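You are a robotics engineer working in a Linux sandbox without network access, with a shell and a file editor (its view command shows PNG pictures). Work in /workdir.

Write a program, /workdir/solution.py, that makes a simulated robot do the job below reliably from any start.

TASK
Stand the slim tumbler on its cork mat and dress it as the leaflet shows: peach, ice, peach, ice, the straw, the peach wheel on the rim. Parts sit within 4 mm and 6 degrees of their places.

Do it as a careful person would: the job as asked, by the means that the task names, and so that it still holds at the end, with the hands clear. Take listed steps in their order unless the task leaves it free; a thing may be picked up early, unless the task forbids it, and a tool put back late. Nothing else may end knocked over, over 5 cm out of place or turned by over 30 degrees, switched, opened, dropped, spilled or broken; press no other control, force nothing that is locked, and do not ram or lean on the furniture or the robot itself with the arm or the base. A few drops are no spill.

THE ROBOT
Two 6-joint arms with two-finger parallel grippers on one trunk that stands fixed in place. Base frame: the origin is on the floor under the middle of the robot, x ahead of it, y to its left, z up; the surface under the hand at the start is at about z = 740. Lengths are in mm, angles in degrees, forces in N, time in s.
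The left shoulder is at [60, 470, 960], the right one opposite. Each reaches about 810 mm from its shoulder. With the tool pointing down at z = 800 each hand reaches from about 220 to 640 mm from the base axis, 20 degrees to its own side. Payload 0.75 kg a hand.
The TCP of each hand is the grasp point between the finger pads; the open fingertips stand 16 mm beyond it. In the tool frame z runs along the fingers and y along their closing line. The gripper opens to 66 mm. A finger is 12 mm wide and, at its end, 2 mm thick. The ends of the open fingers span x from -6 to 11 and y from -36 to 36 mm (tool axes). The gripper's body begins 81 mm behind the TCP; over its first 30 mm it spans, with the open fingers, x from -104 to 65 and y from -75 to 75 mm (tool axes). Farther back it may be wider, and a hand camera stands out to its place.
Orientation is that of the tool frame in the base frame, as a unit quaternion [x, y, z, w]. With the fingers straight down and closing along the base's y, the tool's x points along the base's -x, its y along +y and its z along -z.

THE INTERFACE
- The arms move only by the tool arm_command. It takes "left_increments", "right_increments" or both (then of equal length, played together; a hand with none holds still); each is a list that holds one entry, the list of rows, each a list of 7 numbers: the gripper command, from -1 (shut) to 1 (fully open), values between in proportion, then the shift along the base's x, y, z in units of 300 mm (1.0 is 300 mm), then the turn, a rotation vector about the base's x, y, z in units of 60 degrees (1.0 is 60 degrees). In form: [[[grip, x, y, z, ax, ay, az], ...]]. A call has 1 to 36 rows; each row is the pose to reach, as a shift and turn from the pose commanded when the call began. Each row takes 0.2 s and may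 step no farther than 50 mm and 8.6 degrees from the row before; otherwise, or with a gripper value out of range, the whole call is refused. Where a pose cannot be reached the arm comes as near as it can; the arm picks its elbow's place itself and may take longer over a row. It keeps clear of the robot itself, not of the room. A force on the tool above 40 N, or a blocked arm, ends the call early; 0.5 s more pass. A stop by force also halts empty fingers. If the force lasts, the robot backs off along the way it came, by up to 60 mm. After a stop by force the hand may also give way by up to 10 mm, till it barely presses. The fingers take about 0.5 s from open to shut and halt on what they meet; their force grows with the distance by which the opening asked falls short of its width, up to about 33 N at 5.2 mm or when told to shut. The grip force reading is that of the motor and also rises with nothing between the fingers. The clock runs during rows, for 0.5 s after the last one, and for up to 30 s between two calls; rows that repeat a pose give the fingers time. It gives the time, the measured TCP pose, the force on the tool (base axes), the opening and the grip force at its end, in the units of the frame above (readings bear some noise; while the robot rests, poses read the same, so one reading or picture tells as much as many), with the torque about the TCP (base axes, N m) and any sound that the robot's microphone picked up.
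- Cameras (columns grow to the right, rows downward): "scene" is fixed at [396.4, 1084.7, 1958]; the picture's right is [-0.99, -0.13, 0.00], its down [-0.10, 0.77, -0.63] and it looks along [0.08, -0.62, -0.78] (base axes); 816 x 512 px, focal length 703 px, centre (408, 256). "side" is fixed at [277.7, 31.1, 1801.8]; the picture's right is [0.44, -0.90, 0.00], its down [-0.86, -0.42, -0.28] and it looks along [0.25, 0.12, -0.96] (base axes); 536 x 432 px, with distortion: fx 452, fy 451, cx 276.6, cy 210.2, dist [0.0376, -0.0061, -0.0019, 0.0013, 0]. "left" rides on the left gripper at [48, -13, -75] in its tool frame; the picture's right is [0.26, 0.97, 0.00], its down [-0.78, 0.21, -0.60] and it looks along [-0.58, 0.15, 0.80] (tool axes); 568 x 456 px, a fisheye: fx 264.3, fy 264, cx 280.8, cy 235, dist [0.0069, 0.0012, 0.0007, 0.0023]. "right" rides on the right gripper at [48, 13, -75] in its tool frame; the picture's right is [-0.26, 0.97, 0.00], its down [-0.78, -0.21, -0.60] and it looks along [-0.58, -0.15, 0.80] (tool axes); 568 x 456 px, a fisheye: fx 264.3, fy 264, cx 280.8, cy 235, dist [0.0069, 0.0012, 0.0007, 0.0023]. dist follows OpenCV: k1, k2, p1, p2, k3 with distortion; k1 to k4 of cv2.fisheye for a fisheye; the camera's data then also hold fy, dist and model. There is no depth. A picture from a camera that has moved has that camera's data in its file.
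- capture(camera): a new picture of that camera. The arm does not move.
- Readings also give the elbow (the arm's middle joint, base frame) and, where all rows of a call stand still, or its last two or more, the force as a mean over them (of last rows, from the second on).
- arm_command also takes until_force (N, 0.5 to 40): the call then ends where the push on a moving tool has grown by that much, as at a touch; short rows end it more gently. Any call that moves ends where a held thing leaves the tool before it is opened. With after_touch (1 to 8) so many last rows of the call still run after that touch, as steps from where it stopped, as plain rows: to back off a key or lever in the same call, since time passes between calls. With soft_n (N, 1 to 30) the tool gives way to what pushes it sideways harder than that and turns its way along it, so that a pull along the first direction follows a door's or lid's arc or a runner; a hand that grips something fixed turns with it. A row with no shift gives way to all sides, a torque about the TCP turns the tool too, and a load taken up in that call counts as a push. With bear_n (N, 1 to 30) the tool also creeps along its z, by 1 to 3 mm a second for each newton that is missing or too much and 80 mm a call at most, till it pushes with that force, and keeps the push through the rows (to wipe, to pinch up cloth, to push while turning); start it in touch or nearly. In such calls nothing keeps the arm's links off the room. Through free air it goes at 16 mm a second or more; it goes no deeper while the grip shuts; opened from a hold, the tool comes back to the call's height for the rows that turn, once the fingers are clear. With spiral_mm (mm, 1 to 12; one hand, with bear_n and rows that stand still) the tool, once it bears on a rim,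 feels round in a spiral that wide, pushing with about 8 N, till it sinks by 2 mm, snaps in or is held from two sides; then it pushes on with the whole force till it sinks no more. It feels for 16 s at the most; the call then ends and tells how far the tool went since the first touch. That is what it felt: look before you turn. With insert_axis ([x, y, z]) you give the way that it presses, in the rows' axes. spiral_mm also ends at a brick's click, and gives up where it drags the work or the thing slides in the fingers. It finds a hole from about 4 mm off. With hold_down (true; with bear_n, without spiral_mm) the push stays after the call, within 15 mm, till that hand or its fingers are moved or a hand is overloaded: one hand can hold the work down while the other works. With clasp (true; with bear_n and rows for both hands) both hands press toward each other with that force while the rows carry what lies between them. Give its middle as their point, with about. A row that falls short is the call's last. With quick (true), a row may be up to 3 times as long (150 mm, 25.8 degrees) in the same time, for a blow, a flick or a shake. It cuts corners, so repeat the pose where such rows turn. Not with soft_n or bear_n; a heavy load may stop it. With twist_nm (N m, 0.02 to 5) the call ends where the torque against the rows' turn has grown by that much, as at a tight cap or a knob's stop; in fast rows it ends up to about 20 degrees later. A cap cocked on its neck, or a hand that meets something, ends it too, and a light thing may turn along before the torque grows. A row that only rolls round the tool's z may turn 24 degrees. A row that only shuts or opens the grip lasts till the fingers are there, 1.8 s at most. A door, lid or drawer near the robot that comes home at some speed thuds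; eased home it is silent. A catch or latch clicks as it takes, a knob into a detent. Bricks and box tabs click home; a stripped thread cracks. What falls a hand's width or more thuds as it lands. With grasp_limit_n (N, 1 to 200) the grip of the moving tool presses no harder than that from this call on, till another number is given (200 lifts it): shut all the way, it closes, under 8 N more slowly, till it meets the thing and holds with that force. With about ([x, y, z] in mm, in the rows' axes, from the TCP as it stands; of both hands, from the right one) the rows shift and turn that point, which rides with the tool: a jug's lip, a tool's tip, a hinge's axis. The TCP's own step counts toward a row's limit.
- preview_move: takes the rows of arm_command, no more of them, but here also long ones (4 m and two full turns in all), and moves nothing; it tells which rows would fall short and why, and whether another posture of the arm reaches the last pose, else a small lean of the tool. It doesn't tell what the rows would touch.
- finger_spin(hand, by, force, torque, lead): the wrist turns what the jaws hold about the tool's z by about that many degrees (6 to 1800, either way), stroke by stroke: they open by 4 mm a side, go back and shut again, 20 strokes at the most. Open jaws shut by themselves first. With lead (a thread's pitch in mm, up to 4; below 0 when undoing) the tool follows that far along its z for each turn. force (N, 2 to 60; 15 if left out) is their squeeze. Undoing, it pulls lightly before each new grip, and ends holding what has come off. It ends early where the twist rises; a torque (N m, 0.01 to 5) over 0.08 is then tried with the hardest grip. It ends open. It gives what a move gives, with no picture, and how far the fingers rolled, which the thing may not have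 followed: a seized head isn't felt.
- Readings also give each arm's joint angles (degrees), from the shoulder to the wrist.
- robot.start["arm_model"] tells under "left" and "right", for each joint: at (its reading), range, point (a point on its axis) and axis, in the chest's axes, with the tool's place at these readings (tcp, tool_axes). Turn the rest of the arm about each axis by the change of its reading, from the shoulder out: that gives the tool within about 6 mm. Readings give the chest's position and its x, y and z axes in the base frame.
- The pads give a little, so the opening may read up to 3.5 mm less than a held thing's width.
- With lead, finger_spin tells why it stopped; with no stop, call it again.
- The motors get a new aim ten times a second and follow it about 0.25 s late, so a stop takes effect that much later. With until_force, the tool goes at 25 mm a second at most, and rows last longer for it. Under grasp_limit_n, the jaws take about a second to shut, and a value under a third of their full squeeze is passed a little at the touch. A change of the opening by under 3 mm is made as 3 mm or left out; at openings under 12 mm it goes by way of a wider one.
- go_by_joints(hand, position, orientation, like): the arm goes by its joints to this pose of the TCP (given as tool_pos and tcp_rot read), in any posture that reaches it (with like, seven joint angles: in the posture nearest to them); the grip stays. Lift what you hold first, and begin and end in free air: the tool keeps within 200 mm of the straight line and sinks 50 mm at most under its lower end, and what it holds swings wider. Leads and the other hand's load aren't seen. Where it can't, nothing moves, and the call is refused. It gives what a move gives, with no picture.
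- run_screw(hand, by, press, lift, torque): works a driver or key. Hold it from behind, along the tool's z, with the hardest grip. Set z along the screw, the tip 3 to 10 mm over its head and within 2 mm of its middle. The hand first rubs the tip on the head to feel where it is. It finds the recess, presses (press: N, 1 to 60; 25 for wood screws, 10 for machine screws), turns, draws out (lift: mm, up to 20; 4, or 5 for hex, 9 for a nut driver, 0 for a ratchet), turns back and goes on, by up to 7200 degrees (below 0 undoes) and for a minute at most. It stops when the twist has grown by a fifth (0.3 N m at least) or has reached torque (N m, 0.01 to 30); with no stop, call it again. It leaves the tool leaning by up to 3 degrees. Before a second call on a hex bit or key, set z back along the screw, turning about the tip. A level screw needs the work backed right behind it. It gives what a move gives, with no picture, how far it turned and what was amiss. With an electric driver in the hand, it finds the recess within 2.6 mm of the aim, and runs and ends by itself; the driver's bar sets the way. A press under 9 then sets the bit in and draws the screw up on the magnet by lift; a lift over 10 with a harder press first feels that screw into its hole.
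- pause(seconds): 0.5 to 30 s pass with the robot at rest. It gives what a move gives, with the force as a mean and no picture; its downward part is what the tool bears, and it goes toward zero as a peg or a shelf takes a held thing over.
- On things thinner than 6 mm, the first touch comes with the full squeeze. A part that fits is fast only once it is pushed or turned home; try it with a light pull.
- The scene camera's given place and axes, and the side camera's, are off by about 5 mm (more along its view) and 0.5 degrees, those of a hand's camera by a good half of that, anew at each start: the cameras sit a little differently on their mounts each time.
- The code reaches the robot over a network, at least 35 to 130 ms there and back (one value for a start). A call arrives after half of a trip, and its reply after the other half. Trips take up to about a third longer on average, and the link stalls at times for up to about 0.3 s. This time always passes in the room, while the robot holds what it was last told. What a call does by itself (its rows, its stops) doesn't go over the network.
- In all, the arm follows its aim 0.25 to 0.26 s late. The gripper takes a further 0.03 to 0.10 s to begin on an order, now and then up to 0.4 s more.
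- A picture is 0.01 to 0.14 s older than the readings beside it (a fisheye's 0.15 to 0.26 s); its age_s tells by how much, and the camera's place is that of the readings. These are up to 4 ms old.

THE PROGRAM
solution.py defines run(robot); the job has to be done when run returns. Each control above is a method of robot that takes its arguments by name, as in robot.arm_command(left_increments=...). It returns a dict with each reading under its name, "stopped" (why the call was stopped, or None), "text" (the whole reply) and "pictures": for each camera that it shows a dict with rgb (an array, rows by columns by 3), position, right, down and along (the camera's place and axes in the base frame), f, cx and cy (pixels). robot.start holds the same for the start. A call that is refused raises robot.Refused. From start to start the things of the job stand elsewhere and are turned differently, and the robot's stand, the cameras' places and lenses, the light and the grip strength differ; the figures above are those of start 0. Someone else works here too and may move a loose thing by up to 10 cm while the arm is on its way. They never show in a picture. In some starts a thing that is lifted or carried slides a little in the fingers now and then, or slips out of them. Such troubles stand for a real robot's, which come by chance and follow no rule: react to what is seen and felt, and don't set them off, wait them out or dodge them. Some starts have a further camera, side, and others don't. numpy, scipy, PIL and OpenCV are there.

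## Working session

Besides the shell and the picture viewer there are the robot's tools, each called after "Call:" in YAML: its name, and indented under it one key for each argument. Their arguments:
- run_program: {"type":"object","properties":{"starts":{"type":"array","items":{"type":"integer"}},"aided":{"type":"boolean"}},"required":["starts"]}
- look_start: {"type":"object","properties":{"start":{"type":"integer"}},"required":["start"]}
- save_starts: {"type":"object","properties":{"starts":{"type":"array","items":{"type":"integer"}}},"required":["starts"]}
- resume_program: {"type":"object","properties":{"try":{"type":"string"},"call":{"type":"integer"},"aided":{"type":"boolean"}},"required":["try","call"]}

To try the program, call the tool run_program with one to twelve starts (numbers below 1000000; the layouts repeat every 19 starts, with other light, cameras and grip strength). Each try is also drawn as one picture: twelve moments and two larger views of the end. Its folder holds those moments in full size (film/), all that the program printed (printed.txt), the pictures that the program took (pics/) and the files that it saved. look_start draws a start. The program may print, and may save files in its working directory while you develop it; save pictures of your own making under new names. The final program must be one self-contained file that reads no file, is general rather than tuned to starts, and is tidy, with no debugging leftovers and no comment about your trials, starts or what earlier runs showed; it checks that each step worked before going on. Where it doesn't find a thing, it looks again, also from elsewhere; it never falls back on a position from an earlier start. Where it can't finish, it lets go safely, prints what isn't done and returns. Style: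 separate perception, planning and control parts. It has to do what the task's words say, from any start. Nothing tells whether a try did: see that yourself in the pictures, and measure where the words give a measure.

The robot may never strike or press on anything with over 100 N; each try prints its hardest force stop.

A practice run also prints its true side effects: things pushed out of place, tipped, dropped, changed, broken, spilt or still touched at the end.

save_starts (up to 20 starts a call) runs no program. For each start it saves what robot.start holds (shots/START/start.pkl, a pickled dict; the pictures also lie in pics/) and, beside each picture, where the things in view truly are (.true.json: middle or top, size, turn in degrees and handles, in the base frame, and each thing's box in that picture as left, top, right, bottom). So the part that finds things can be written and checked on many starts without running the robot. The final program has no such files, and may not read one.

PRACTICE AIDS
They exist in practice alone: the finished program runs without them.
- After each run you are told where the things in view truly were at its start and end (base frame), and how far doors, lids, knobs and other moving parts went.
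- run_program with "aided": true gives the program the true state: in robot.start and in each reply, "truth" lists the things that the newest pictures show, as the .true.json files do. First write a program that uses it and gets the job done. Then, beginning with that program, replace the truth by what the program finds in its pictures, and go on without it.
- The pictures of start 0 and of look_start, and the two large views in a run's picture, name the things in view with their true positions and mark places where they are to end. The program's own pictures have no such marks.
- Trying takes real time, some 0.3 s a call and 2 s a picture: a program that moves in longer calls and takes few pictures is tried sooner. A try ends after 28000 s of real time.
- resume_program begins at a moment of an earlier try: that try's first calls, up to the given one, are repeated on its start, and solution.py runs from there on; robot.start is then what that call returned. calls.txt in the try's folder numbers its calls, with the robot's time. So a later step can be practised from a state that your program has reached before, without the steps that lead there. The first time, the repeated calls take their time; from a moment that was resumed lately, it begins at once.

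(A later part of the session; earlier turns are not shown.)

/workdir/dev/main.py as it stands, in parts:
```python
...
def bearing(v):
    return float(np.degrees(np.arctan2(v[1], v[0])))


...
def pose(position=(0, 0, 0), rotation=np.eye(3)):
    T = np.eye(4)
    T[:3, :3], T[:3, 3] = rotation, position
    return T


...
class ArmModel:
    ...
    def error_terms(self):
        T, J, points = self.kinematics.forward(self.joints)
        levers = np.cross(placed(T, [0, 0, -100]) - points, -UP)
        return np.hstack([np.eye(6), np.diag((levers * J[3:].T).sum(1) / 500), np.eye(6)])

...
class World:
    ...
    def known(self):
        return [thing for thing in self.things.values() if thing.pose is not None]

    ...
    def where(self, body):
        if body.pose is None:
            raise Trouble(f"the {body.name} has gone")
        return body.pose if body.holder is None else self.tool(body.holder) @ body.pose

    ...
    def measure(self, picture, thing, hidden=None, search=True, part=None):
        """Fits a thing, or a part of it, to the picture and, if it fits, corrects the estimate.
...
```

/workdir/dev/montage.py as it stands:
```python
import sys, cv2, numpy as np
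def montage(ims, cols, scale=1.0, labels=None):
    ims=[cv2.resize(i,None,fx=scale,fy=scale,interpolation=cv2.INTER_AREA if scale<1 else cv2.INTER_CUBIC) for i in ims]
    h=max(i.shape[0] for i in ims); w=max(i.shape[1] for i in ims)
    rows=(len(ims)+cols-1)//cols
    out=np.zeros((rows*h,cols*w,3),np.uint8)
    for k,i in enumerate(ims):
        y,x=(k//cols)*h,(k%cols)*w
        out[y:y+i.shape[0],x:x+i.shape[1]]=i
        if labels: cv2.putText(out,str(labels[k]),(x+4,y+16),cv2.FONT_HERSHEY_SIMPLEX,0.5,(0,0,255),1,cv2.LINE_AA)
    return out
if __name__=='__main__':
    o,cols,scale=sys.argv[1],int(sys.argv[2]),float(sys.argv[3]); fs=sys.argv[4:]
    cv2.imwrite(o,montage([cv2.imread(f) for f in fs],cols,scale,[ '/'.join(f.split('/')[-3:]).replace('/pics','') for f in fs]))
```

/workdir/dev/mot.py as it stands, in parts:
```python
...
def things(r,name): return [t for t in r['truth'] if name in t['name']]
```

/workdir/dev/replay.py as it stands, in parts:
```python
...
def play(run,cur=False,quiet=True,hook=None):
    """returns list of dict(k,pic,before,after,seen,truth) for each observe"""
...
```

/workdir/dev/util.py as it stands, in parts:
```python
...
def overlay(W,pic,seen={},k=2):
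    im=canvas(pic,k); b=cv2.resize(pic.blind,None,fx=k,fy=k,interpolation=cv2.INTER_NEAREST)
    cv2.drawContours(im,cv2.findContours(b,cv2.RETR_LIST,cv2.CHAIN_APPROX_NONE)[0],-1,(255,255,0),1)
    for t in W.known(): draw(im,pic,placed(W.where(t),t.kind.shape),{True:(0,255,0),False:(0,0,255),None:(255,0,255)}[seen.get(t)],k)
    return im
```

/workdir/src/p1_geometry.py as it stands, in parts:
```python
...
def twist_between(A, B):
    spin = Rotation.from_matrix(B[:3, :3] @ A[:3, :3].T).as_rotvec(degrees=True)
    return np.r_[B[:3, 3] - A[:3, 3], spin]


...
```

```bash
cd /workdir; cat dev/lg.py dev/show.py; cat dev/harness.py
```

```text
import pickle,sys,glob,numpy as np
a=sys.argv[1].split('/'); d=glob.glob(f'/workdir/runs/{int(a[0]):03d}_start{a[1]}')[0]
st,log=pickle.load(open(d+'/log.pkl','rb')); side=sys.argv[5] if len(sys.argv)>5 else 'left'
for k in range(int(sys.argv[2])-1,int(sys.argv[3])):
    n,kw,r=log[k]
    if isinstance(r,tuple): print(k+1,r); continue
    rows=(kw.get(side+'_increments') or [[]])[0]
    print(k+1,n[:3],len(rows) or '',rows and round((rows[0][0]+1)*33,2) or '',r.get('t',''),r.get(side+'_grip_width',''),r.get(side+'_finger_force',''),np.round(r.get(side+'_tool_pos',[])).astype(int).tolist(),[(np.array(t['centre'],int).tolist(),t['tilt']) for t in r.get('truth') or [] if sys.argv[4] in t['name']],(r.get('stopped') or '')[:60],r.get('sound') or '')
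"""show.py RUN 'list of call numbers or None' [cols] [scale] [cur]"""
from replay import *
a=sys.argv; m,S,log=play(a[1],'cur' in a)
from util import *
want=eval(a[2]) if len(a)>2 else None
ims=[];lab=[]
for s in S:
    W=s['after']
    if want is None:
        o=[]
        for n,v in s['seen'].items():
            t=W.things[n]
            if v is None: continue
            tt=trues(s['truth'],n); e=''
            if tt:
                d=[W.where(t)[:3,3]-true_pose(x,t.kind)[:3,3] for x in tt]; e=str(min(d,key=length).round(1).tolist()).replace(' ','')
            o.append(f"{n[:2]+n[-1]}{'' if v else ' MISS'} {t.fit.support:.2f}{e}")
        print(s['k'],s['pic'].camera[:2],' '.join(o))
    elif s['k'] in want or want=='all':
        k=float(a[4]) if len(a)>4 else 1
        ims.append(overlay(W,s['pic'],{W.things[n]:v for n,v in s['seen'].items()},k)); lab.append(s['k'])
if ims: cv2.imwrite('/workdir/tmp/a.png',montage(ims,int(a[3]) if len(a)>3 else 3,1,lab))
import sys, pickle, shutil, traceback, time, numpy as np, builtins
np.set_printoptions(precision=1,suppress=True,linewidth=190)
QUIET=False
class Stop(BaseException): pass
class Rec:
    def __init__(s,robot): s.r=robot; s.start=robot.start; s.Refused=robot.Refused; s.log=[]
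    def __getattr__(s,name):
        def call(**kw):
            try: rep=getattr(s.r,name)(**kw)
            except s.Refused as e: s.log.append((name,kw,('refused',str(e)))); raise
            s.log.append((name,kw,rep))
            if rep.get('stopped'): print('  STOP',rep['stopped'])
            return rep
        return call
def run(robot,entry=None):
    shutil.copy('/workdir/dev/main.py','main_used.py')
    import main
    r=Rec(robot); pr=builtins.print; t0=time.process_time()
    dbg=open('dbg.txt','w')
    def p(*a,**k):
        pr(f'[{len(r.log)}]',*a,file=dbg,flush=True)
        if not QUIET and str(a[0]).startswith(('Try','Not','slid')): pr(f'[{len(r.log)}]',*a,**k)
    main.print=p
    try: (entry or main.run)(r)
    except Stop: pass
    except Exception: traceback.print_exc(limit=-3,file=sys.stdout)
    finally:
        pr('calls',len(r.log),'pics',sum(l[0]=='capture' for l in r.log),'cpu',round(time.process_time()-t0))
        pickle.dump((r.start,r.log),open('log.pkl','wb'))

KINDS='MAT GLASS BOARD PAN STAND PEACH ICE WHEEL STRAW'.split()
def save_state(m,job,path):
    class P(pickle.Pickler):
        def persistent_id(s,o):
            if o is job.robot: return 'robot'
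            if isinstance(o,m.Kind):
                for k in KINDS:
                    if o is getattr(m,k): return k
    pic=job.eyes.picture; job.eyes.picture=None
    P(open(path,'wb')).dump(job); job.eyes.picture=pic
def load_state(m,robot,path):
    class U(pickle.Unpickler):
        def persistent_load(s,k): return robot if k=='robot' else getattr(m,k)
    return U(open(path,'rb')).load()
def with_states(r):
    import main as m
    orig=m.Job.complete
    def complete(job,step):
        ok=orig(job,step); save_state(m,job,f'state_{len(r.log)}.pkl'); return ok
    m.Job.complete=complete
    try: m.run(r)
    finally: m.Job.complete=orig
def resumer(path,first,last=99,prep=None):
    def entry(r):
        import main as m
        job=load_state(m,r,path); open('resume.txt','w').write(repr((path,first,last)))
        steps=job.steps; job.steps=lambda:steps()[first:last]
        if prep: prep(m,job)
        orig=m.Job.complete
        def complete(j,step):
            ok=orig(j,step); s=j.__dict__.pop('steps'); save_state(m,j,f'state_{len(r.log)}.pkl'); j.steps=s; return ok
        m.Job.complete=complete
        try: job.run()
        finally: m.Job.complete=orig
    return entry
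```

```bash
cd /workdir/dev; python show.py 82/61 None | awk '$1>220 && $1<300'; python show.py 82/61 'list(range(223,278))' 4; python lg.py 82/61 222 268 straw right | cut -c1-150
```

```text
222 le gls 1.00[-0.2,2.7,1.6] pan 1.00[-0.2,3.2,-0.2]
225 ri bod 1.00[1.3,1.1,0.3] std 0.95[2.5,-1.2,-0.8] whl 0.56[1.5,1.4,1.0]
227 ri mat MISS 0.22[0.6,3.6,0.2] gls MISS 0.17[0.4,3.7,1.8] bod MISS 0.41[1.5,1.4,0.3] std MISS 0.15[2.9,-1.0,-0.9] whl MISS 0.00[1.7,1.6,1.0] stw MISS 0.00[1.2,-3.6,-0.8]
229 ri bod 1.00[1.6,1.4,0.4] std 0.98[3.1,-1.5,-1.0] whl 0.56[1.8,1.6,1.1]
231 ri mat MISS 0.13[0.8,3.9,0.2] gls MISS 0.17[0.6,4.0,1.9] bod MISS 0.11[1.8,1.7,0.4] std MISS 0.03[3.5,-1.1,-1.1] whl MISS 0.00[2.1,1.9,1.1] stw MISS 0.00[1.3,-3.2,-1.0]
236 ri gls MISS 0.12[0.6,4.0,1.9] bod MISS 0.15[1.8,1.7,0.4] std MISS 0.07[3.5,-1.1,-1.1] whl MISS 0.00[2.1,1.9,1.1] stw MISS 0.00[1.3,-3.2,-1.0]
243 ri mat MISS 0.23[0.8,3.9,0.2] gls MISS 0.15[0.6,4.0,1.9] bod MISS 0.20[1.8,1.7,0.4] std MISS 0.15[1.5,-2.1,-1.1] whl MISS 0.00[2.1,1.9,1.1] stw MISS 0.00[-1.7,-8.2,-1.0]
246 ri mat MISS 0.19[0.8,3.9,0.2] bod MISS 0.09[1.8,1.7,0.4] std MISS 0.09[-4.5,-5.1,-2.1] whl MISS 0.00[2.1,1.9,1.1] stw MISS 0.00[-11.7,-11.2,-2.0]
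270 ri mat 0.94[0.7,3.8,0.4] bod 1.00[1.8,1.5,0.2] std MISS 0.81[-9.7,-3.0,-1.0] whl 0.56[2.0,1.6,1.0]
272 ri bod 1.00 std 0.90[0.8,-3.7,-0.3] whl 0.67[1.5,1.1,1.1]
274 ri mat 0.91[0.4,3.4,0.5] gls MISS 0.42[0.2,3.5,1.9] bod 0.92[1.4,1.2,0.4] std 0.98[-1.5,-4.6,-0.4] whl MISS 0.25[1.3,1.3,1.3] stw 1.10[-2.3,-4.9,-0.3]
277 ri mat 0.74[0.5,3.5,0.5] bod 0.94[1.4,1.4,0.4] std 1.00[-1.4,-4.6,-0.3] whl 0.69[1.3,1.3,1.2] stw 1.03[-2.2,-5.3,-0.3]
283 ri mat 1.00[0.4,3.4,0.5] bod 0.83[1.3,1.4,0.4] std 1.00[-1.5,-4.2,-0.2] whl 0.65[1.2,1.3,1.1] stw 1.05[-2.7,-5.7,-0.3]
286 ri mat 0.96[0.4,3.4,0.5] gls MISS 0.31[0.2,3.5,1.9] bod 0.94[1.2,1.4,0.4] std 1.00[-1.4,-3.6,-0.2] whl 0.62[1.1,1.2,1.0] stw 1.06[-3.7,-6.8,-0.3]
299 ri mat 0.92[0.2,3.0,0.4] bod 0.92[0.9,1.1,0.4] std 0.99[-1.6,-3.4,-0.2] whl 0.52[0.8,0.9,1.0] stw 1.16[-2.9,-7.0,1.3]
222 cap      [] [([574, -179, 841], 2), ([571, -178, 765], 0)]  
223 arm   268.4 65.9 0.0 [399, -340, 1028] [([574, -179, 841], 2), ([571, -178, 765], 0)]  
224 arm 9 66.0 270.7 65.9 0.1 [444, -248, 998] [([574, -179, 841], 2), ([571, -178, 765], 0)]  
225 cap      [] [([574, -179, 841], 2), ([571, -178, 765], 0)]  
226 arm 22 66.0 276.1 65.9 0.0 [528, -243, 876] [([574, -179, 841], 2), ([571, -178, 765], 0)]  
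227 cap      [] [([574, -179, 841], 2), ([571, -178, 765], 0)]  
228 arm 22 66.0 281.4 65.9 0.1 [439, -236, 1006] [([574, -179, 841], 2), ([571, -178, 765], 0)]  
229 cap      [] [([574, -179, 841], 2), ([571, -178, 765], 0)]  
230 arm 22 66.0 286.6 65.9 0.1 [522, -238, 878] [([574, -179, 841], 2), ([571, -178, 765], 0)]  
231 cap      [] [([574, -179, 841], 2), ([571, -178, 765], 0)]  
232 arm 2 16.0 288.3 16.1 0.0 [523, -238, 879] [([574, -179, 841], 2), ([571, -178, 765], 0)]  
233 arm 2 8.0 289.4 8.6 0.1 [523, -238, 878] [([574, -179, 841], 2), ([571, -178, 765], 0)]  
234 arm 2 16.0 291.2 15.6 0.0 [523, -238, 878] [([574, -179, 841], 2), ([571, -178, 765], 0)]  
235 arm 5 40.0 292.8 39.5 0.1 [538, -208, 868] [([574, -179, 841], 2), ([571, -178, 765], 0)]  
236 cap      [] [([574, -179, 841], 2), ([571, -178, 765], 0)]  
237 arm 4 40.0 294.4 39.5 0.0 [554, -189, 864] [([577, -174, 841], 5), ([572, -177, 765], 1)]  
238 arm 2 40.0 295.3 39.5 0.1 [555, -190, 864] [([577, -174, 841], 4), ([573, -177, 765], 0)]  
239 arm 2 40.0 296.3 39.5 0.0 [554, -188, 867] [([577, -173, 841], 4), ([573, -177, 765], 0)]  
240 arm 2 40.0 297.2 39.5 0.1 [552, -189, 864] [([577, -174, 841], 4), ([573, -177, 765], 0)]  
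241 arm 2 40.0 298.2 39.5 0.0 [553, -187, 864] [([577, -174, 841], 4), ([573, -177, 765], 0)]  
242 arm 2 40.0 299.1 39.5 0.1 [553, -188, 866] [([577, -174, 841], 4), ([573, -177, 765], 0)]  
243 cap      [] [([577, -174, 841], 4), ([573, -177, 765], 0)]  
244 arm 4 40.0 300.7 39.5 0.1 [562, -168, 857] [([585, -171, 842], 6), ([578, -174, 766], 2)]  
245 arm 2 40.0 301.7 39.5 0.0 [564, -168, 858] [([587, -171, 842], 7), ([579, -174, 766], 3)]  
246 cap      [] [([587, -171, 842], 7), ([579, -174, 766], 3)]  
247 arm 2 16.0 303.1 15.6 0.2 [564, -168, 858] [([580, -171, 841], 3), ([578, -174, 765], 0)]  
248 arm 2 5.85 304.2 4.9 0.0 [564, -168, 857] [([580, -171, 841], 3), ([578, -174, 765], 0)]  
249 arm 2 16.0 305.4 16.0 0.1 [564, -168, 857] [([580, -171, 841], 3), ([578, -174, 765], 0)]  
250 arm 2 5.4 306.5 5.9 0.0 [564, -168, 858] [([580, -171, 841], 3), ([578, -174, 765], 0)]  
251 arm 2 16.0 307.7 16.0 0.1 [564, -168, 858] [([580, -171, 841], 3), ([578, -174, 765], 0)]  
252 arm 2 5.4 308.8 5.9 0.1 [564, -167, 858] [([580, -171, 841], 3), ([578, -174, 765], 0)]  
253 arm 2 16.0 310.0 15.8 0.0 [565, -167, 858] [([580, -171, 841], 3), ([578, -174, 765], 0)]  
254 arm 2 5.4 311.1 5.5 0.0 [565, -167, 858] [([580, -171, 841], 3), ([578, -174, 765], 0)]  
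255 arm 2 16.0 312.1 15.6 0.1 [565, -167, 858] [([580, -171, 841], 3), ([578, -174, 765], 0)]  
256 arm 2 5.4 313.2 5.1 0.0 [565, -167, 858] [([580, -171, 841], 3), ([578, -174, 765], 0)]  
257 arm 1 5.4 314.0 5.1 0.0 [565, -167, 858] [([580, -171, 841], 3), ([578, -174, 765], 0)]  
258 arm 2 16.0 315.1 16.1 0.0 [565, -167, 858] [([580, -171, 841], 3), ([578, -174, 765], 0)]  
259 arm 2 5.4 316.1 6.3 0.2 [565, -167, 857] [([580, -171, 841], 3), ([578, -174, 765], 0)]  
260 arm 1 5.4 316.8 6.3 0.1 [565, -167, 857] [([580, -171, 841], 3), ([578, -174, 765], 0)]  
261 arm 1 5.4 317.6 6.3 0.1 [565, -167, 857] [([580, -171, 841], 3), ([578, -174, 765], 0)]  
262 arm 2 16.0 318.7 16.1 0.0 [565, -167, 858] [([580, -171, 841], 3), ([578, -174, 765], 0)]  
263 arm 2 5.4 319.9 4.4 0.0 [566, -167, 858] [([580, -171, 841], 3), ([578, -174, 765], 0)]  
264 arm 1 5.4 320.6 4.4 0.1 [566, -167, 858] [([580, -171, 841], 3), ([578, -174, 765], 0)]  
265 arm 1 5.4 321.4 4.4 0.0 [566, -167, 858] [([580, -171, 841], 3), ([578, -174, 765], 0)]  
266 arm 1 5.4 322.1 4.4 0.0 [566, -167, 858] [([580, -171, 841], 3), ([578, -174, 765], 0)]  
267 arm 2 40.0 323.7 40.5 0.0 [566, -167, 858] [([590, -174, 841], 5), ([584, -175, 765], 1)]  
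268 arm 4 40.0 325.1 40.5 0.1 [554, -188, 866] [([588, -177, 841], 3), ([584, -176, 765], 0)]  
```

View /workdir/tmp/a.png

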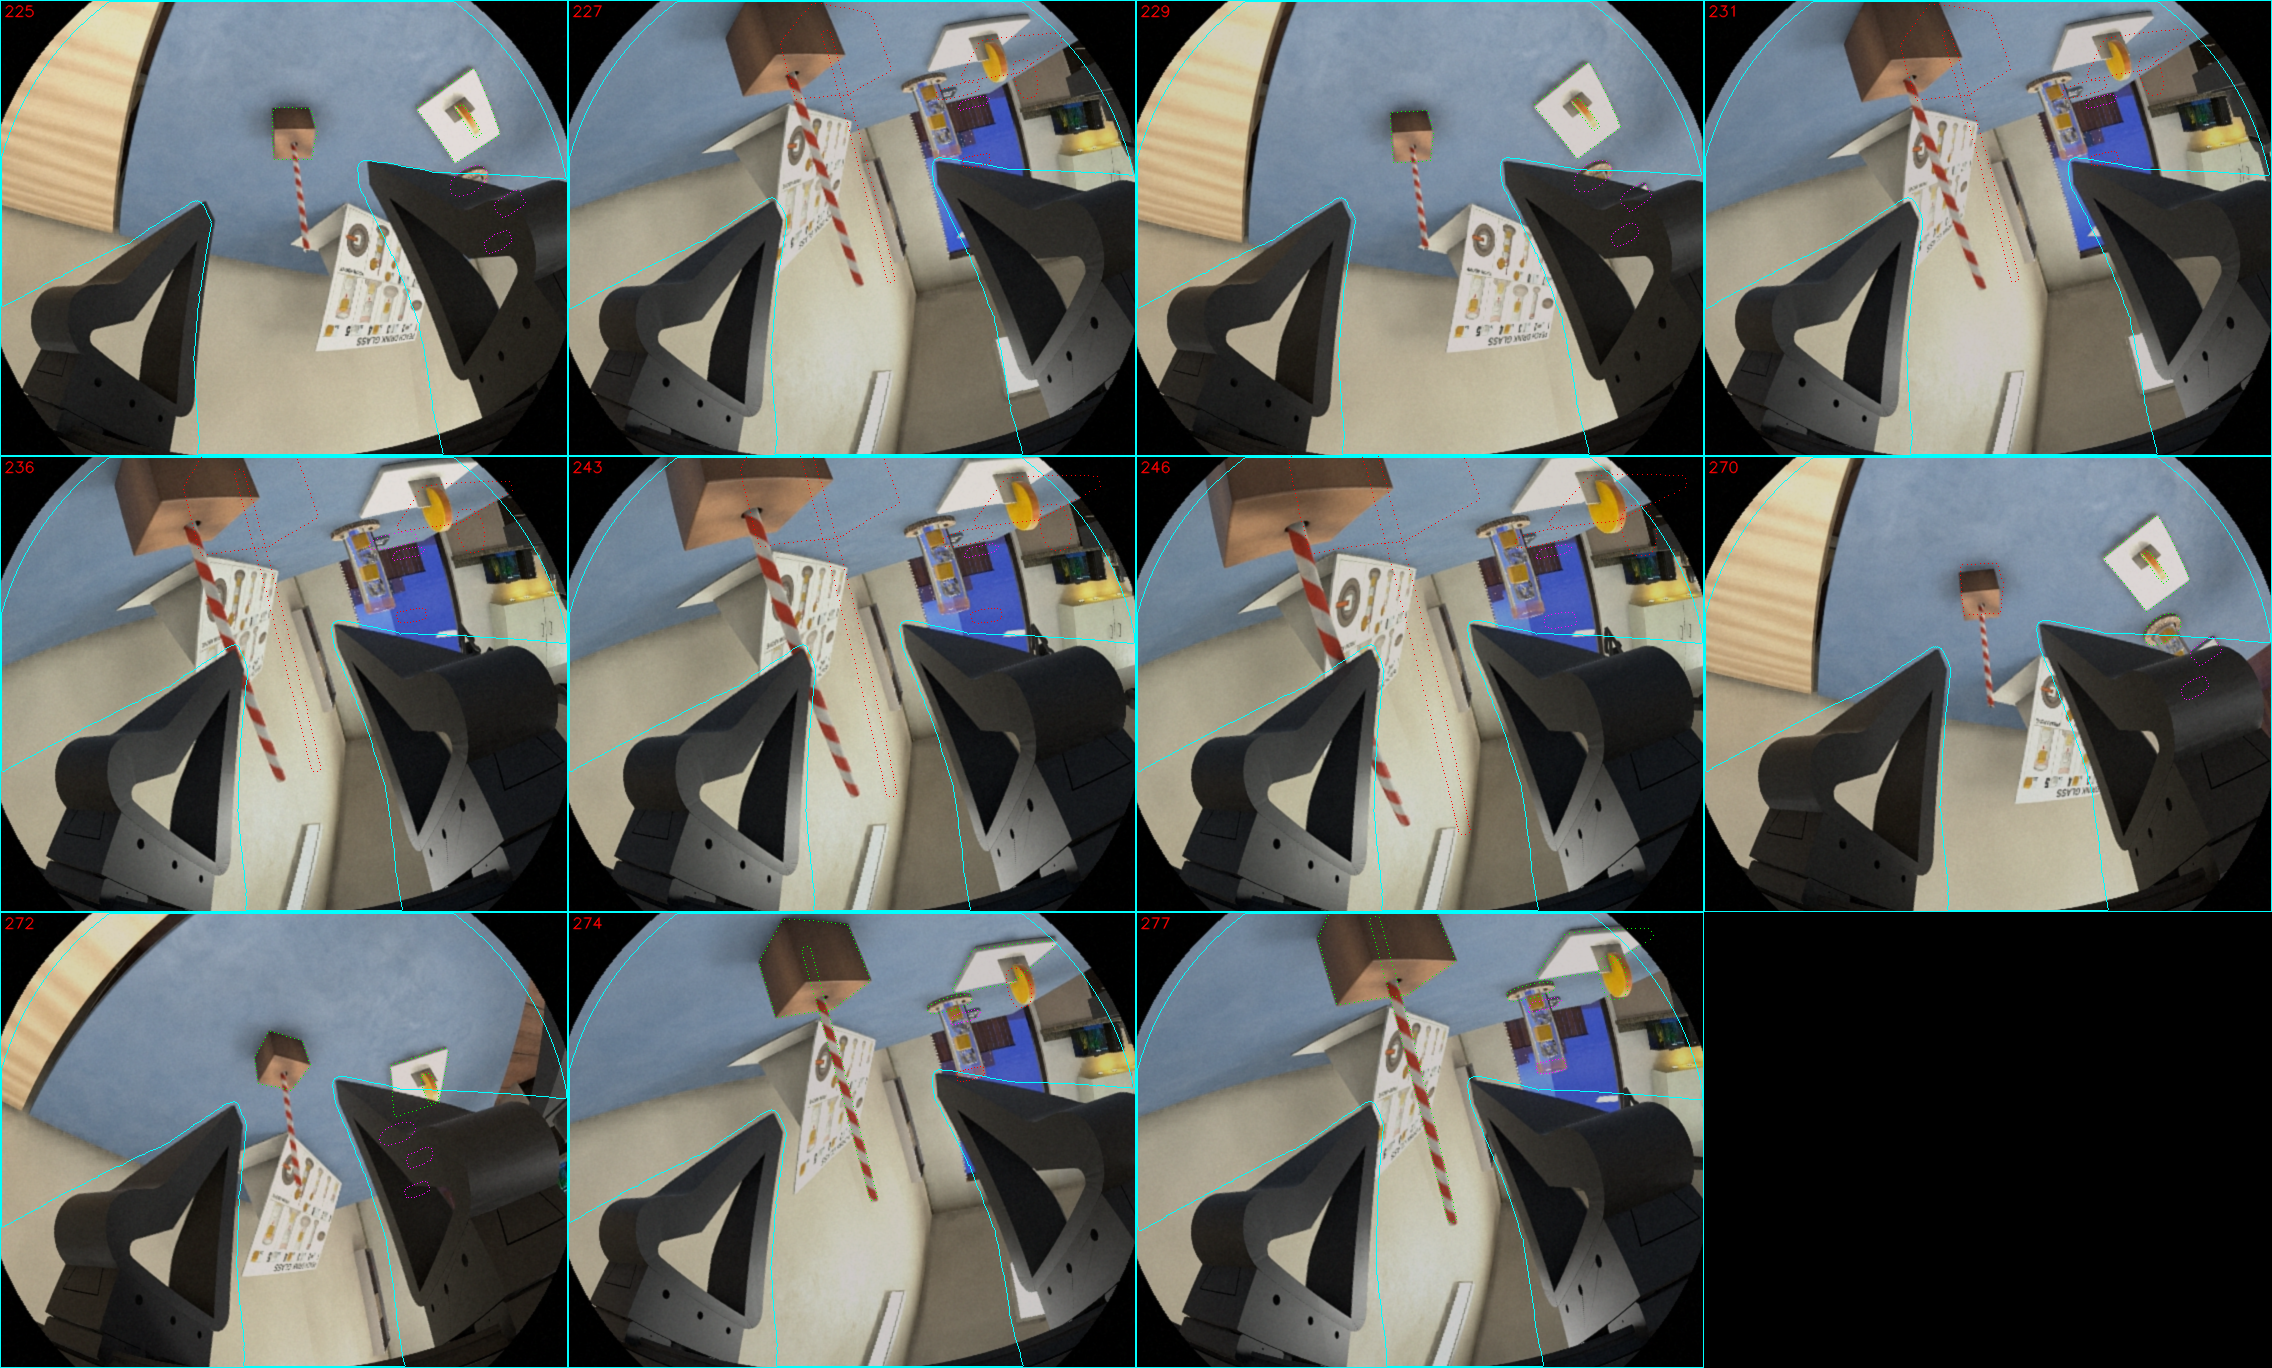

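```bash
cd /workdir/dev; cat > /workdir/tmp/e.py <<'E'
import sys; sys.path.insert(0,'/workdir/dev')
from replay import *
np.set_printoptions(precision=1,suppress=True,linewidth=200)
m,S,log=play('82/61')
for s in S:
    if s['pic'].camera=='right' and s['k']<310:
        for w in ('before','after'):
            W=s[w]; a=W.arms['right']; sd=np.sqrt(np.diag(W.cov))[a.span]
            cam=W.cameras['right']
            print(s['k'],w[0],a.joints, 'err',a.error_terms()@a.errors,'off',a.errors[:6],'sd',sd[:6],'mount',m.twist_between(W.told_mounts['right'],cam.pose))
E
python /workdir/tmp/e.py; sed -n 95,166p ../src/p1_geometry.py
```

```text
225 b [ 29.9   2.4 102.5   0.1  50.8  -0.5] err [0. 0. 0. 0. 0. 0.] off [0. 0. 0. 0. 0. 0.] sd [1.5 1.5 1.5 2.5 2.5 2.5] mount [ 0.3 -3.1 -1.6 -0.1 -0.   0.1]
225 a [ 29.9   2.4 102.5   0.1  50.8  -0.5] err [-1.  -0.7  2.4  0.2 -2.2 -2.8] off [-1.  -0.7  2.3  0.2 -2.2 -2.8] sd [0.4 0.6 0.7 0.6 0.6 0.8] mount [ 0.4 -2.9 -1.4  0.  -0.1  0.1]
227 b [   8.5   32.1  111.2  106.6   54.1 -137.1] err [-0.9 -0.7  2.4  0.1 -2.2 -2.7] off [-0.9 -0.7  2.3  0.1 -2.2 -2.7] sd [0.4 0.6 0.7 0.6 0.6 0.8] mount [ 0.4 -2.9 -1.4  0.  -0.1  0.1]
227 a [   8.5   32.1  111.2  106.6   54.1 -137.1] err [-1.7 -0.2  1.9  1.6 -2.1 -4.4] off [-1.7 -0.2  1.8  1.6 -2.1 -4.4] sd [0.4 0.6 0.7 0.6 0.6 0.8] mount [ 0.4 -2.5 -1.2  0.3 -0.1  0.2]
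229 b [ 30.9   2.7 100.3   2.5  53.5   0.2] err [-1.7 -0.2  2.   1.6 -2.1 -4.4] off [-1.7 -0.2  1.8  1.6 -2.1 -4.4] sd [0.4 0.6 0.7 0.6 0.6 0.8] mount [ 0.4 -2.5 -1.2  0.3 -0.1  0.2]
229 a [ 30.9   2.7 100.3   2.5  53.5   0.2] err [-1.5 -0.5  2.1  1.2 -1.9 -4. ] off [-1.5 -0.4  1.9  1.2 -1.9 -4. ] sd [0.3 0.6 0.6 0.5 0.5 0.7] mount [ 0.4 -2.5 -1.3  0.3 -0.1  0.2]
231 b [   8.9   31.9  111.4  105.7   55.2 -136.3] err [-1.5 -0.4  2.   1.2 -1.9 -3.9] off [-1.5 -0.4  1.9  1.1 -1.9 -3.9] sd [0.3 0.6 0.6 0.5 0.5 0.7] mount [ 0.4 -2.5 -1.3  0.3 -0.1  0.2]
231 a [   8.9   31.9  111.4  105.7   55.2 -136.3] err [-1.8 -0.3  2.   1.7 -2.1 -4.6] off [-1.8 -0.3  1.8  1.7 -2.1 -4.6] sd [0.3 0.6 0.6 0.5 0.5 0.7] mount [ 0.3 -2.2 -1.3  0.4 -0.   0.2]
236 b [  13.1   36.   107.1  112.3   53.1 -139.1] err [-1.8 -0.3  2.   1.7 -2.1 -4.6] off [-1.8 -0.3  1.8  1.7 -2.1 -4.6] sd [0.3 0.6 0.6 0.5 0.5 0.7] mount [ 0.3 -2.2 -1.3  0.4 -0.   0.2]
236 a [  13.1   36.   107.1  112.3   53.1 -139.1] err [-1.8 -0.3  2.   1.7 -2.1 -4.6] off [-1.8 -0.3  1.8  1.7 -2.1 -4.6] sd [0.3 0.6 0.6 0.5 0.5 0.7] mount [ 0.3 -2.2 -1.3  0.4 -0.   0.2]
243 b [  15.2   38.8  102.2  113.6   51.5 -138.4] err [-1.8 -0.3  2.   1.7 -2.1 -4.6] off [-1.8 -0.3  1.8  1.7 -2.1 -4.6] sd [0.3 0.6 0.6 0.5 0.5 0.7] mount [ 0.3 -2.2 -1.3  0.4 -0.   0.2]
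243 a [  15.2   38.8  102.2  113.6   51.5 -138.4] err [-1.8 -0.3  2.   1.7 -2.1 -4.6] off [-1.8 -0.3  1.8  1.7 -2.1 -4.6] sd [0.3 0.6 0.6 0.5 0.5 0.7] mount [ 0.3 -2.2 -1.3  0.4 -0.   0.2]
246 b [  17.3   41.9   97.8  114.8   49.7 -137.4] err [-1.8 -0.3  2.   1.7 -2.1 -4.6] off [-1.8 -0.3  1.8  1.7 -2.1 -4.6] sd [0.3 0.6 0.6 0.5 0.5 0.7] mount [ 0.3 -2.2 -1.3  0.4 -0.   0.2]
246 a [  17.3   41.9   97.8  114.8   49.7 -137.4] err [-1.8 -0.3  2.   1.7 -2.1 -4.6] off [-1.8 -0.3  1.8  1.7 -2.1 -4.6] sd [0.3 0.6 0.6 0.5 0.5 0.7] mount [ 0.3 -2.2 -1.3  0.4 -0.   0.2]
270 b [ 30.8   2.4 100.1   2.1  53.5   0.4] err [-1.8 -0.3  2.   1.7 -2.1 -4.6] off [-1.8 -0.3  1.8  1.7 -2.1 -4.6] sd [0.3 0.6 0.6 0.5 0.5 0.7] mount [ 0.3 -2.2 -1.3  0.4 -0.   0.2]
270 a [ 30.8   2.4 100.1   2.1  53.5   0.4] err [-1.5 -0.   1.6  1.2 -1.5 -3.8] off [-1.5 -0.1  1.4  1.2 -1.6 -3.9] sd [0.3 0.5 0.6 0.5 0.5 0.6] mount [ 0.2 -2.3 -1.4  0.4 -0.   0.2]
272 b [ 10.9  10.7  97.2  26.2  57.1 -58.3] err [-1.4 -0.1  1.6  1.2 -1.5 -3.9] off [-1.4 -0.1  1.4  1.2 -1.5 -3.9] sd [0.3 0.5 0.6 0.5 0.5 0.6] mount [ 0.2 -2.2 -1.4  0.4 -0.   0.2]
272 a [ 10.9  10.7  97.2  26.2  57.1 -58.3] err [-0.6 -0.6  1.5 -0.7 -0.3 -1.7] off [-0.6 -0.7  1.4 -0.6 -0.6 -1.7] sd [0.2 0.5 0.5 0.3 0.3 0.5] mount [ 0.6 -3.3 -0.9 -0.2 -0.3  0. ]
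274 b [   8.1   32.3  110.   106.6   49.9 -135.9] err [-0.5 -0.7  1.6 -0.7 -0.6 -1.6] off [-0.5 -0.7  1.5 -0.7 -0.6 -1.6] sd [0.2 0.5 0.5 0.3 0.3 0.4] mount [ 0.6 -3.3 -0.9 -0.1 -0.3  0.1]
274 a [   8.1   32.3  110.   106.6   49.9 -135.9] err [-0.2 -0.6  0.9 -1.8  0.6 -0.4] off [-0.2 -0.4  0.7 -1.6  0.2 -0.3] sd [0.1 0.5 0.4 0.1 0.1 0.3] mount [ 0.9 -4.3 -0.9 -0.6 -0.5 -0.2]
277 b [  11.2   36.9  105.1  113.4   49.1 -139.3] err [-0.2 -0.6  0.9 -1.8  0.5 -0.4] off [-0.2 -0.4  0.7 -1.6  0.2 -0.3] sd [0.1 0.5 0.4 0.1 0.1 0.3] mount [ 0.9 -4.3 -0.9 -0.6 -0.5 -0.2]
277 a [  11.2   36.9  105.1  113.4   49.1 -139.3] err [-0.2 -0.5  0.8 -1.7  0.6 -0.2] off [-0.2 -0.3  0.6 -1.7  0.3 -0.2] sd [0.1 0.4 0.4 0.1 0.1 0.2] mount [ 1.  -4.3 -1.  -0.6 -0.5 -0.2]
283 b [  13.4   39.4  100.5  113.2   46.7 -137.5] err [-0.2 -0.5  0.8 -1.7  0.6 -0.2] off [-0.2 -0.3  0.6 -1.7  0.3 -0.2] sd [0.1 0.4 0.4 0.1 0.1 0.2] mount [ 1.  -4.3 -1.  -0.6 -0.5 -0.2]
283 a [  13.4   39.4  100.5  113.2   46.7 -137.5] err [-0.  -0.4  0.7 -1.6  0.6 -0.1] off [-0.1 -0.3  0.4 -1.7  0.4 -0.1] sd [0.1 0.4 0.4 0.1 0.1 0.2] mount [ 1.  -4.2 -0.9 -0.6 -0.5 -0.2]
286 b [  15.5   41.8   96.3  113.4   43.7 -135. ] err [-0.  -0.4  0.7 -1.7  0.6 -0.1] off [-0.1 -0.3  0.4 -1.7  0.4 -0.1] sd [0.1 0.4 0.4 0.1 0.1 0.2] mount [ 1.  -4.2 -0.9 -0.6 -0.5 -0.2]
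286 a [  15.5   41.8   96.3  113.4   43.7 -135. ] err [ 0.1 -0.2  0.5 -1.7  0.6 -0. ] off [ 0.  -0.2  0.2 -1.7  0.4 -0. ] sd [0.1 0.4 0.4 0.1 0.1 0.2] mount [ 0.9 -4.2 -0.7 -0.6 -0.5 -0.2]
299 b [  15.2   41.5   96.6  112.5   43.7 -134.7] err [ 0.1 -0.2  0.5 -1.7  0.6 -0. ] off [ 0.  -0.2  0.2 -1.7  0.4 -0. ] sd [0.1 0.4 0.4 0.1 0.1 0.2] mount [ 0.9 -4.2 -0.7 -0.6 -0.5 -0.2]
299 a [  15.2   41.5   96.6  112.5   43.7 -134.7] err [ 0.1 -0.2  0.4 -1.6  0.6  0.1] off [ 0.1 -0.3  0.1 -1.7  0.5  0. ] sd [0.1 0.4 0.4 0.1 0.1 0.2] mount [ 0.9 -4.2 -0.7 -0.5 -0.5 -0.1]
301 b [  15.1   38.8   96.5  109.1   43.  -130.2] err [ 0.1 -0.2  0.4 -1.6  0.5  0.1] off [ 0.1 -0.3  0.1 -1.7  0.5  0. ] sd [0.1 0.4 0.4 0.1 0.1 0.2] mount [ 0.9 -4.2 -0.7 -0.5 -0.5 -0.1]
301 a [  15.1   38.8   96.5  109.1   43.  -130.2] err [ 0.1 -0.2  0.4 -1.6  0.6  0.1] off [ 0.1 -0.3  0.1 -1.7  0.5  0. ] sd [0.1 0.4 0.3 0.1 0.1 0.2] mount [ 0.8 -4.2 -0.7 -0.6 -0.4 -0.2]
303 b [  15.    36.1   95.7  105.5   42.3 -125.5] err [ 0.1 -0.2  0.4 -1.7  0.6  0. ] off [ 0.1 -0.3  0.1 -1.7  0.5  0. ] sd [0.1 0.4 0.3 0.1 0.1 0.2] mount [ 0.8 -4.2 -0.7 -0.6 -0.4 -0.2]
303 a [  15.    36.1   95.7  105.5   42.3 -125.5] err [ 0.1 -0.2  0.4 -1.6  0.7  0.1] off [ 0.1 -0.2  0.2 -1.7  0.5  0. ] sd [0.1 0.4 0.3 0.1 0.1 0.2] mount [ 0.8 -4.3 -0.7 -0.6 -0.4 -0.2]
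305 b [  15.    33.6   94.5  102.6   41.5 -121.2] err [ 0.1 -0.2  0.4 -1.7  0.6  0.1] off [ 0.1 -0.2  0.2 -1.7  0.5  0. ] sd [0.1 0.4 0.3 0.1 0.1 0.2] mount [ 0.8 -4.3 -0.7 -0.6 -0.4 -0.2]
305 a [  15.    33.6   94.5  102.6   41.5 -121.2] err [ 0.1 -0.1  0.4 -1.9  0.8  0.1] off [ 0.1 -0.4 -0.  -1.8  0.5  0.1] sd [0.1 0.4 0.3 0.1 0.1 0.2] mount [ 0.8 -4.3 -0.9 -0.6 -0.4 -0.2]
307 b [ 41.9  29.6  82.8  51.8  43.  -81.2] err [ 0.1 -0.1  0.4 -1.8  0.5  0.1] off [ 0.1 -0.4 -0.  -1.8  0.5  0.1] sd [0.1 0.4 0.3 0.1 0.1 0.2] mount [ 0.8 -4.3 -0.9 -0.6 -0.4 -0.2]
307 a [ 41.9  29.6  82.8  51.8  43.  -81.2] err [ 0.2  0.  -0.  -1.7  0.7  0.1] off [ 0.1  0.1 -0.2 -1.9  0.6  0.2] sd [0.1 0.4 0.3 0.1 0.1 0.2] mount [ 0.7 -4.6 -0.6 -0.7 -0.4 -0.2]
    return pose(pivot - R @ pivot, R) @ T


def nudged(T, twist):
    return pose(T[:3, 3] + twist[:3], turn(twist[3:]) @ T[:3, :3])


def twist_between(A, B):
    spin = Rotation.from_matrix(B[:3, :3] @ A[:3, :3].T).as_rotvec(degrees=True)
    return np.r_[B[:3, 3] - A[:3, 3], spin]


def twists_at(offset, twists):
    """Twists (as columns) of a rigid body, told about a point that lies offset away."""
    swing = np.cross(np.radians(twists[3:].T), offset).T
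    return np.vstack([twists[:3] + swing, twists[3:]])


def ring(radius, z, count=48):
    return np.array([radius * direction(a) + z * UP for a in np.arange(count) * 360 / count])


def rounded_rectangle(a, b, radius, z):
    corners = [(1, 1), (-1, 1), (-1, -1), (1, -1)]
    return np.array([[sx * (a / 2 - radius), sy * (b / 2 - radius), z] + radius * direction(90 * k + s)
                     for k, (sx, sy) in enumerate(corners) for s in np.linspace(0, 90, 5)])


def rounded_cube(side, radius):
    layers = []
    for sign, slope in itertools.product((-1, 1), np.radians([0, 30, 60, 90])):
        inset = radius * (1 - np.cos(slope))
        z = sign * (side / 2 - radius * (1 - np.sin(slope)))
        layers.append(rounded_rectangle(side - 2 * inset, side - 2 * inset, radius - inset, z))
    return np.vstack(layers)


class Kinematics:
    """One arm's six joints, from the model that the robot gives."""
    JOINTS = [0, 1, 3, 4, 5, 6]

    def __init__(self, start, side):
        model, chest = start["arm_model"][side], np.array(start["chest position"])
        self.rest = np.array(model["at"])[self.JOINTS]
        self.limits = np.array(model["range"])[self.JOINTS]
        self.points = np.array(model["point"])[self.JOINTS] + chest
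        self.axes = unit(np.array(model["axis"])[self.JOINTS])
        self.rest_pose = pose(np.array(model["tcp"]) + chest, from_axes(model["tool_axes"]))
        self.shoulder = self.points[1]

    def forward(self, joints):
        """The tool's pose, its twist per degree of each joint, and the joints' places."""
        T, axes, points = np.eye(4), [], []
        for axis, point, angle in zip(self.axes, self.points, joints - self.rest):
            axes.append(T[:3, :3] @ axis)
            points.append(placed(T, point))
            R = turn(axis * angle)
            T = T @ pose(point - R @ point, R)
        T, axes, points = T @ self.rest_pose, np.array(axes), np.array(points)
        return T, np.vstack([np.radians(np.cross(axes, T[:3, 3] - points)).T, axes.T]), points

    def solve(self, goal, joints):
        """The joints nearest to the given ones that bring the tool to the goal."""
        joints = np.array(joints, float)
        for _ in range(40):
            T, J, _ = self.forward(joints)
            step = np.linalg.solve(J.T @ J + 1e-4 * np.eye(6), J.T @ twist_between(T, goal))
            joints += step * min(1.0, 15 / max(abs(step).max(), 1e-9))
            if abs(step).max() < 1e-3:
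                break
        return joints
```

```bash
cd /workdir/dev; cat util.py | head -60; cat > /workdir/tmp/e.py <<'E'
import sys; sys.path.insert(0,'/workdir/dev')
from replay import *
np.set_printoptions(precision=1,suppress=True,linewidth=200)
m,S,log=play('82/61')
from util import *
for s in S:
    if 'stand' in s['seen'] and s['seen']['stand'] is not None and s['k']<226:
        W=s['after']; t=W.things['stand']; print(s['k'],s['pic'].camera,s['seen']['stand'],round(t.fit.support,2),t.pose[:3,3],round(m.bearing(t.pose[:3,0]),1),np.sqrt(np.diag(W.cov))[t.span], W.things['board'].pose[:3,3], round(m.bearing(W.things['board'].pose[:3,0]),1))
s=[s for s in S if s['k']==225][0]
W=copy.deepcopy(s['before'],{id(t.kind):t.kind for t in s['before'].things.values()}); p=s['pic']
ims=[]
p.pose=W.where(W.cameras['right']); ims.append(overlay(W,p,{t:None for t in W.known()},2))
for t in W.known():
    r=W.measure(p,t); a=W.arms['right']
    if r is not None: print(t.name,r,round(t.fit.support,2),round(t.fit.visible,2),t.fit.values,a.errors[:6],np.sqrt(np.diag(W.cov))[a.span][:6]); ims.append(overlay(W,p,{t:None for t in W.known()},2))
cv2.imwrite('/workdir/tmp/a.png',montage([i[100:520,480:1136] for i in ims],2,1,list(range(len(ims)))))
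E
python /workdir/tmp/e.py
```

```text
import sys; sys.path.insert(0,'/workdir/dev')
import numpy as np, pickle, cv2, time
import main as M
from main import *
from geo import load_start, truth
from montage import montage
np.set_printoptions(precision=2,suppress=True,linewidth=190)
KEY={'mat':'mat','glass':'tumbler','board':'board','pan':'pan','stand':'stand','peach':'piece','wheel':'wheel','ice':'ice block','straw':'striped'}
def trues(T,name): return [t for t in T or [] if KEY[name.split()[0]] in t['name']]
def true_pose(t,kind):
    c=np.array(t['centre'],float)
    if kind in (M.MAT,M.BOARD,M.PAN): c[2]=TABLE+kind.height
    if kind is M.GLASS: c[2]+=80
    return pose(c,turn(t['yaw']*UP))
def canvas(pic,k=2): return cv2.resize(np.clip(pic.rgb,0,255).astype(np.uint8)[...,::-1],None,fx=k,fy=k,interpolation=cv2.INTER_CUBIC)
def draw(im,pic,pts,col=(0,255,0),k=2):
    o=Outline(pic,pts,4)
    for u in o.uv:
        if abs(u).max()<2000: cv2.circle(im,tuple(((u+.5)*k-.5).round().astype(int)),1 if k>1.5 else 0,col,-1)
def overlay(W,pic,seen={},k=2):
    im=canvas(pic,k); b=cv2.resize(pic.blind,None,fx=k,fy=k,interpolation=cv2.INTER_NEAREST)
    cv2.drawContours(im,cv2.findContours(b,cv2.RETR_LIST,cv2.CHAIN_APPROX_NONE)[0],-1,(255,255,0),1)
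    for t in W.known(): draw(im,pic,placed(W.where(t),t.kind.shape),{True:(0,255,0),False:(0,0,255),None:(255,0,255)}[seen.get(t)],k)
    return im
0 side True 1.0 [ 561.72 -172.61  764.95] 16.1 [6.44 5.6  0.49 0.29 0.29 0.9 ] [452.69  89.2  750.41] 69.1
3 left True 1.0 [ 568.79 -175.79  764.92] 16.2 [5.34 4.81 0.48 0.29 0.29 0.85] [458.92  85.88 750.32] 69.3
24 left True 0.96 [ 571.45 -174.87  764.95] 16.0 [3.84 3.65 0.48 0.29 0.28 0.77] [462.02  86.67 750.31] 69.3
29 left True 0.96 [ 571.16 -174.8   764.93] 15.9 [3.81 3.6  0.47 0.29 0.28 0.72] [461.75  86.74 750.32] 69.2
34 left True 1.0 [ 571.23 -174.9   764.92] 15.8 [3.79 3.58 0.47 0.29 0.27 0.68] [461.83  86.69 750.32] 69.2
43 left True 0.96 [ 570.7  -174.69  764.8 ] 15.8 [2.6  2.33 0.47 0.29 0.27 0.63] [461.25  86.82 750.35] 69.2
45 left True 0.96 [ 570.84 -174.65  764.79] 15.6 [2.55 2.27 0.46 0.29 0.27 0.59] [461.43  86.85 750.33] 69.2
47 left True 0.95 [ 571.  -174.8  764.8] 15.5 [2.48 2.17 0.46 0.29 0.26 0.54] [461.67  86.68 750.27] 69.3
49 left True 0.98 [ 571.04 -174.84  764.79] 15.4 [2.46 2.13 0.46 0.28 0.25 0.49] [461.77  86.65 750.24] 69.3
51 left True 0.97 [ 571.24 -174.8   764.78] 15.2 [2.43 2.1  0.46 0.28 0.25 0.46] [462.01  86.65 750.22] 69.3
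57 left True 1.0 [ 570.94 -174.95  764.75] 15.2 [2.38 2.08 0.45 0.28 0.25 0.45] [461.62  86.58 750.22] 69.3
59 left True 1.0 [ 570.91 -175.07  764.72] 15.2 [2.37 2.07 0.45 0.28 0.25 0.44] [461.58  86.53 750.22] 69.3
77 left True 1.0 [ 570.96 -175.15  764.68] 15.2 [2.06 1.75 0.45 0.28 0.24 0.43] [461.65  86.46 750.22] 69.3
79 left True 0.98 [ 570.84 -175.15  764.65] 15.1 [2.02 1.72 0.45 0.28 0.24 0.41] [461.52  86.43 750.22] 69.3
81 left True 0.96 [ 571.48 -175.54  764.42] 15.2 [1.95 1.64 0.43 0.27 0.23 0.39] [462.12  86.41 750.66] 69.3
99 left True 0.97 [ 571.64 -176.41  764.51] 15.2 [1.65 1.49 0.42 0.27 0.23 0.37] [462.22  85.76 750.31] 69.2
103 left True 0.98 [ 571.68 -176.41  764.51] 15.2 [1.64 1.48 0.42 0.27 0.23 0.36] [462.26  85.75 750.29] 69.2
106 left True 0.98 [ 571.64 -176.43  764.51] 15.1 [1.64 1.48 0.42 0.27 0.22 0.35] [462.27  85.72 750.27] 69.2
110 left True 1.0 [ 571.63 -176.47  764.5 ] 15.1 [1.63 1.47 0.42 0.27 0.22 0.34] [462.26  85.69 750.26] 69.2
134 left True 0.97 [ 571.86 -176.46  764.43] 15.2 [1.52 1.42 0.41 0.27 0.21 0.32] [462.03  85.38 750.3 ] 69.3
139 left True 0.98 [ 571.87 -176.47  764.44] 15.2 [1.52 1.42 0.41 0.26 0.21 0.31] [462.06  85.37 750.27] 69.3
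142 left True 0.98 [ 571.83 -176.52  764.44] 15.2 [1.51 1.41 0.41 0.26 0.21 0.3 ] [462.06  85.35 750.25] 69.3
145 left True 0.95 [ 571.88 -176.55  764.44] 15.1 [1.51 1.41 0.41 0.26 0.2  0.3 ] [462.09  85.34 750.24] 69.3
168 left True 0.97 [ 571.7  -176.84  764.77] 15.1 [1.48 1.38 0.4  0.26 0.2  0.29] [461.94  85.01 750.02] 69.3
173 left True 0.98 [ 571.69 -176.88  764.77] 15.1 [1.48 1.38 0.4  0.26 0.2  0.28] [461.93  84.98 750.02] 69.3
179 left True 0.98 [ 571.69 -176.91  764.77] 15.1 [1.47 1.38 0.4  0.26 0.2  0.28] [461.94  84.96 750.01] 69.3
182 left True 0.98 [ 571.69 -176.95  764.76] 15.1 [1.47 1.37 0.4  0.26 0.19 0.27] [461.94  84.94 750.01] 69.3
206 left True 0.95 [ 571.88 -177.51  764.97] 15.0 [1.45 1.35 0.39 0.25 0.19 0.27] [462.34  84.79 750.01] 69.3
210 left True 0.97 [ 571.92 -177.55  764.97] 15.0 [1.44 1.35 0.39 0.25 0.19 0.26] [462.38  84.77 750.  ] 69.3
213 left True 0.97 [ 571.93 -177.6   764.97] 15.0 [1.44 1.34 0.39 0.25 0.19 0.26] [462.39  84.74 750.  ] 69.3
216 left True 0.96 [ 571.96 -177.62  764.97] 15.0 [1.44 1.34 0.39 0.25 0.19 0.26] [462.41  84.73 750.  ] 69.3
225 right True 0.95 [ 573.49 -179.21  764.22] 15.2 [1.39 1.27 0.38 0.24 0.18 0.24] [463.3   85.13 750.29] 69.4
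board True 1.0 1.0 [-2.51 -1.92 -0.25 -0.09  0.17 -0.41] [-1.29 -0.46  3.4   1.11 -3.4  -2.65] [0.63 0.85 0.77 0.79 0.88 1.04]
stand True 0.95 1.0 [ 0.64  0.14  0.05  2.27 -4.39 -1.16] [-0.32 -1.05  2.5  -0.71 -2.11 -1.76] [0.41 0.66 0.73 0.67 0.64 0.85]
wheel True 0.56 1.0 [ 0.21  0.52 -0.36  0.8   1.83  1.08] [-0.81 -0.3   1.7   0.09 -1.7  -2.6 ] [0.35 0.6  0.69 0.58 0.63 0.76]
```

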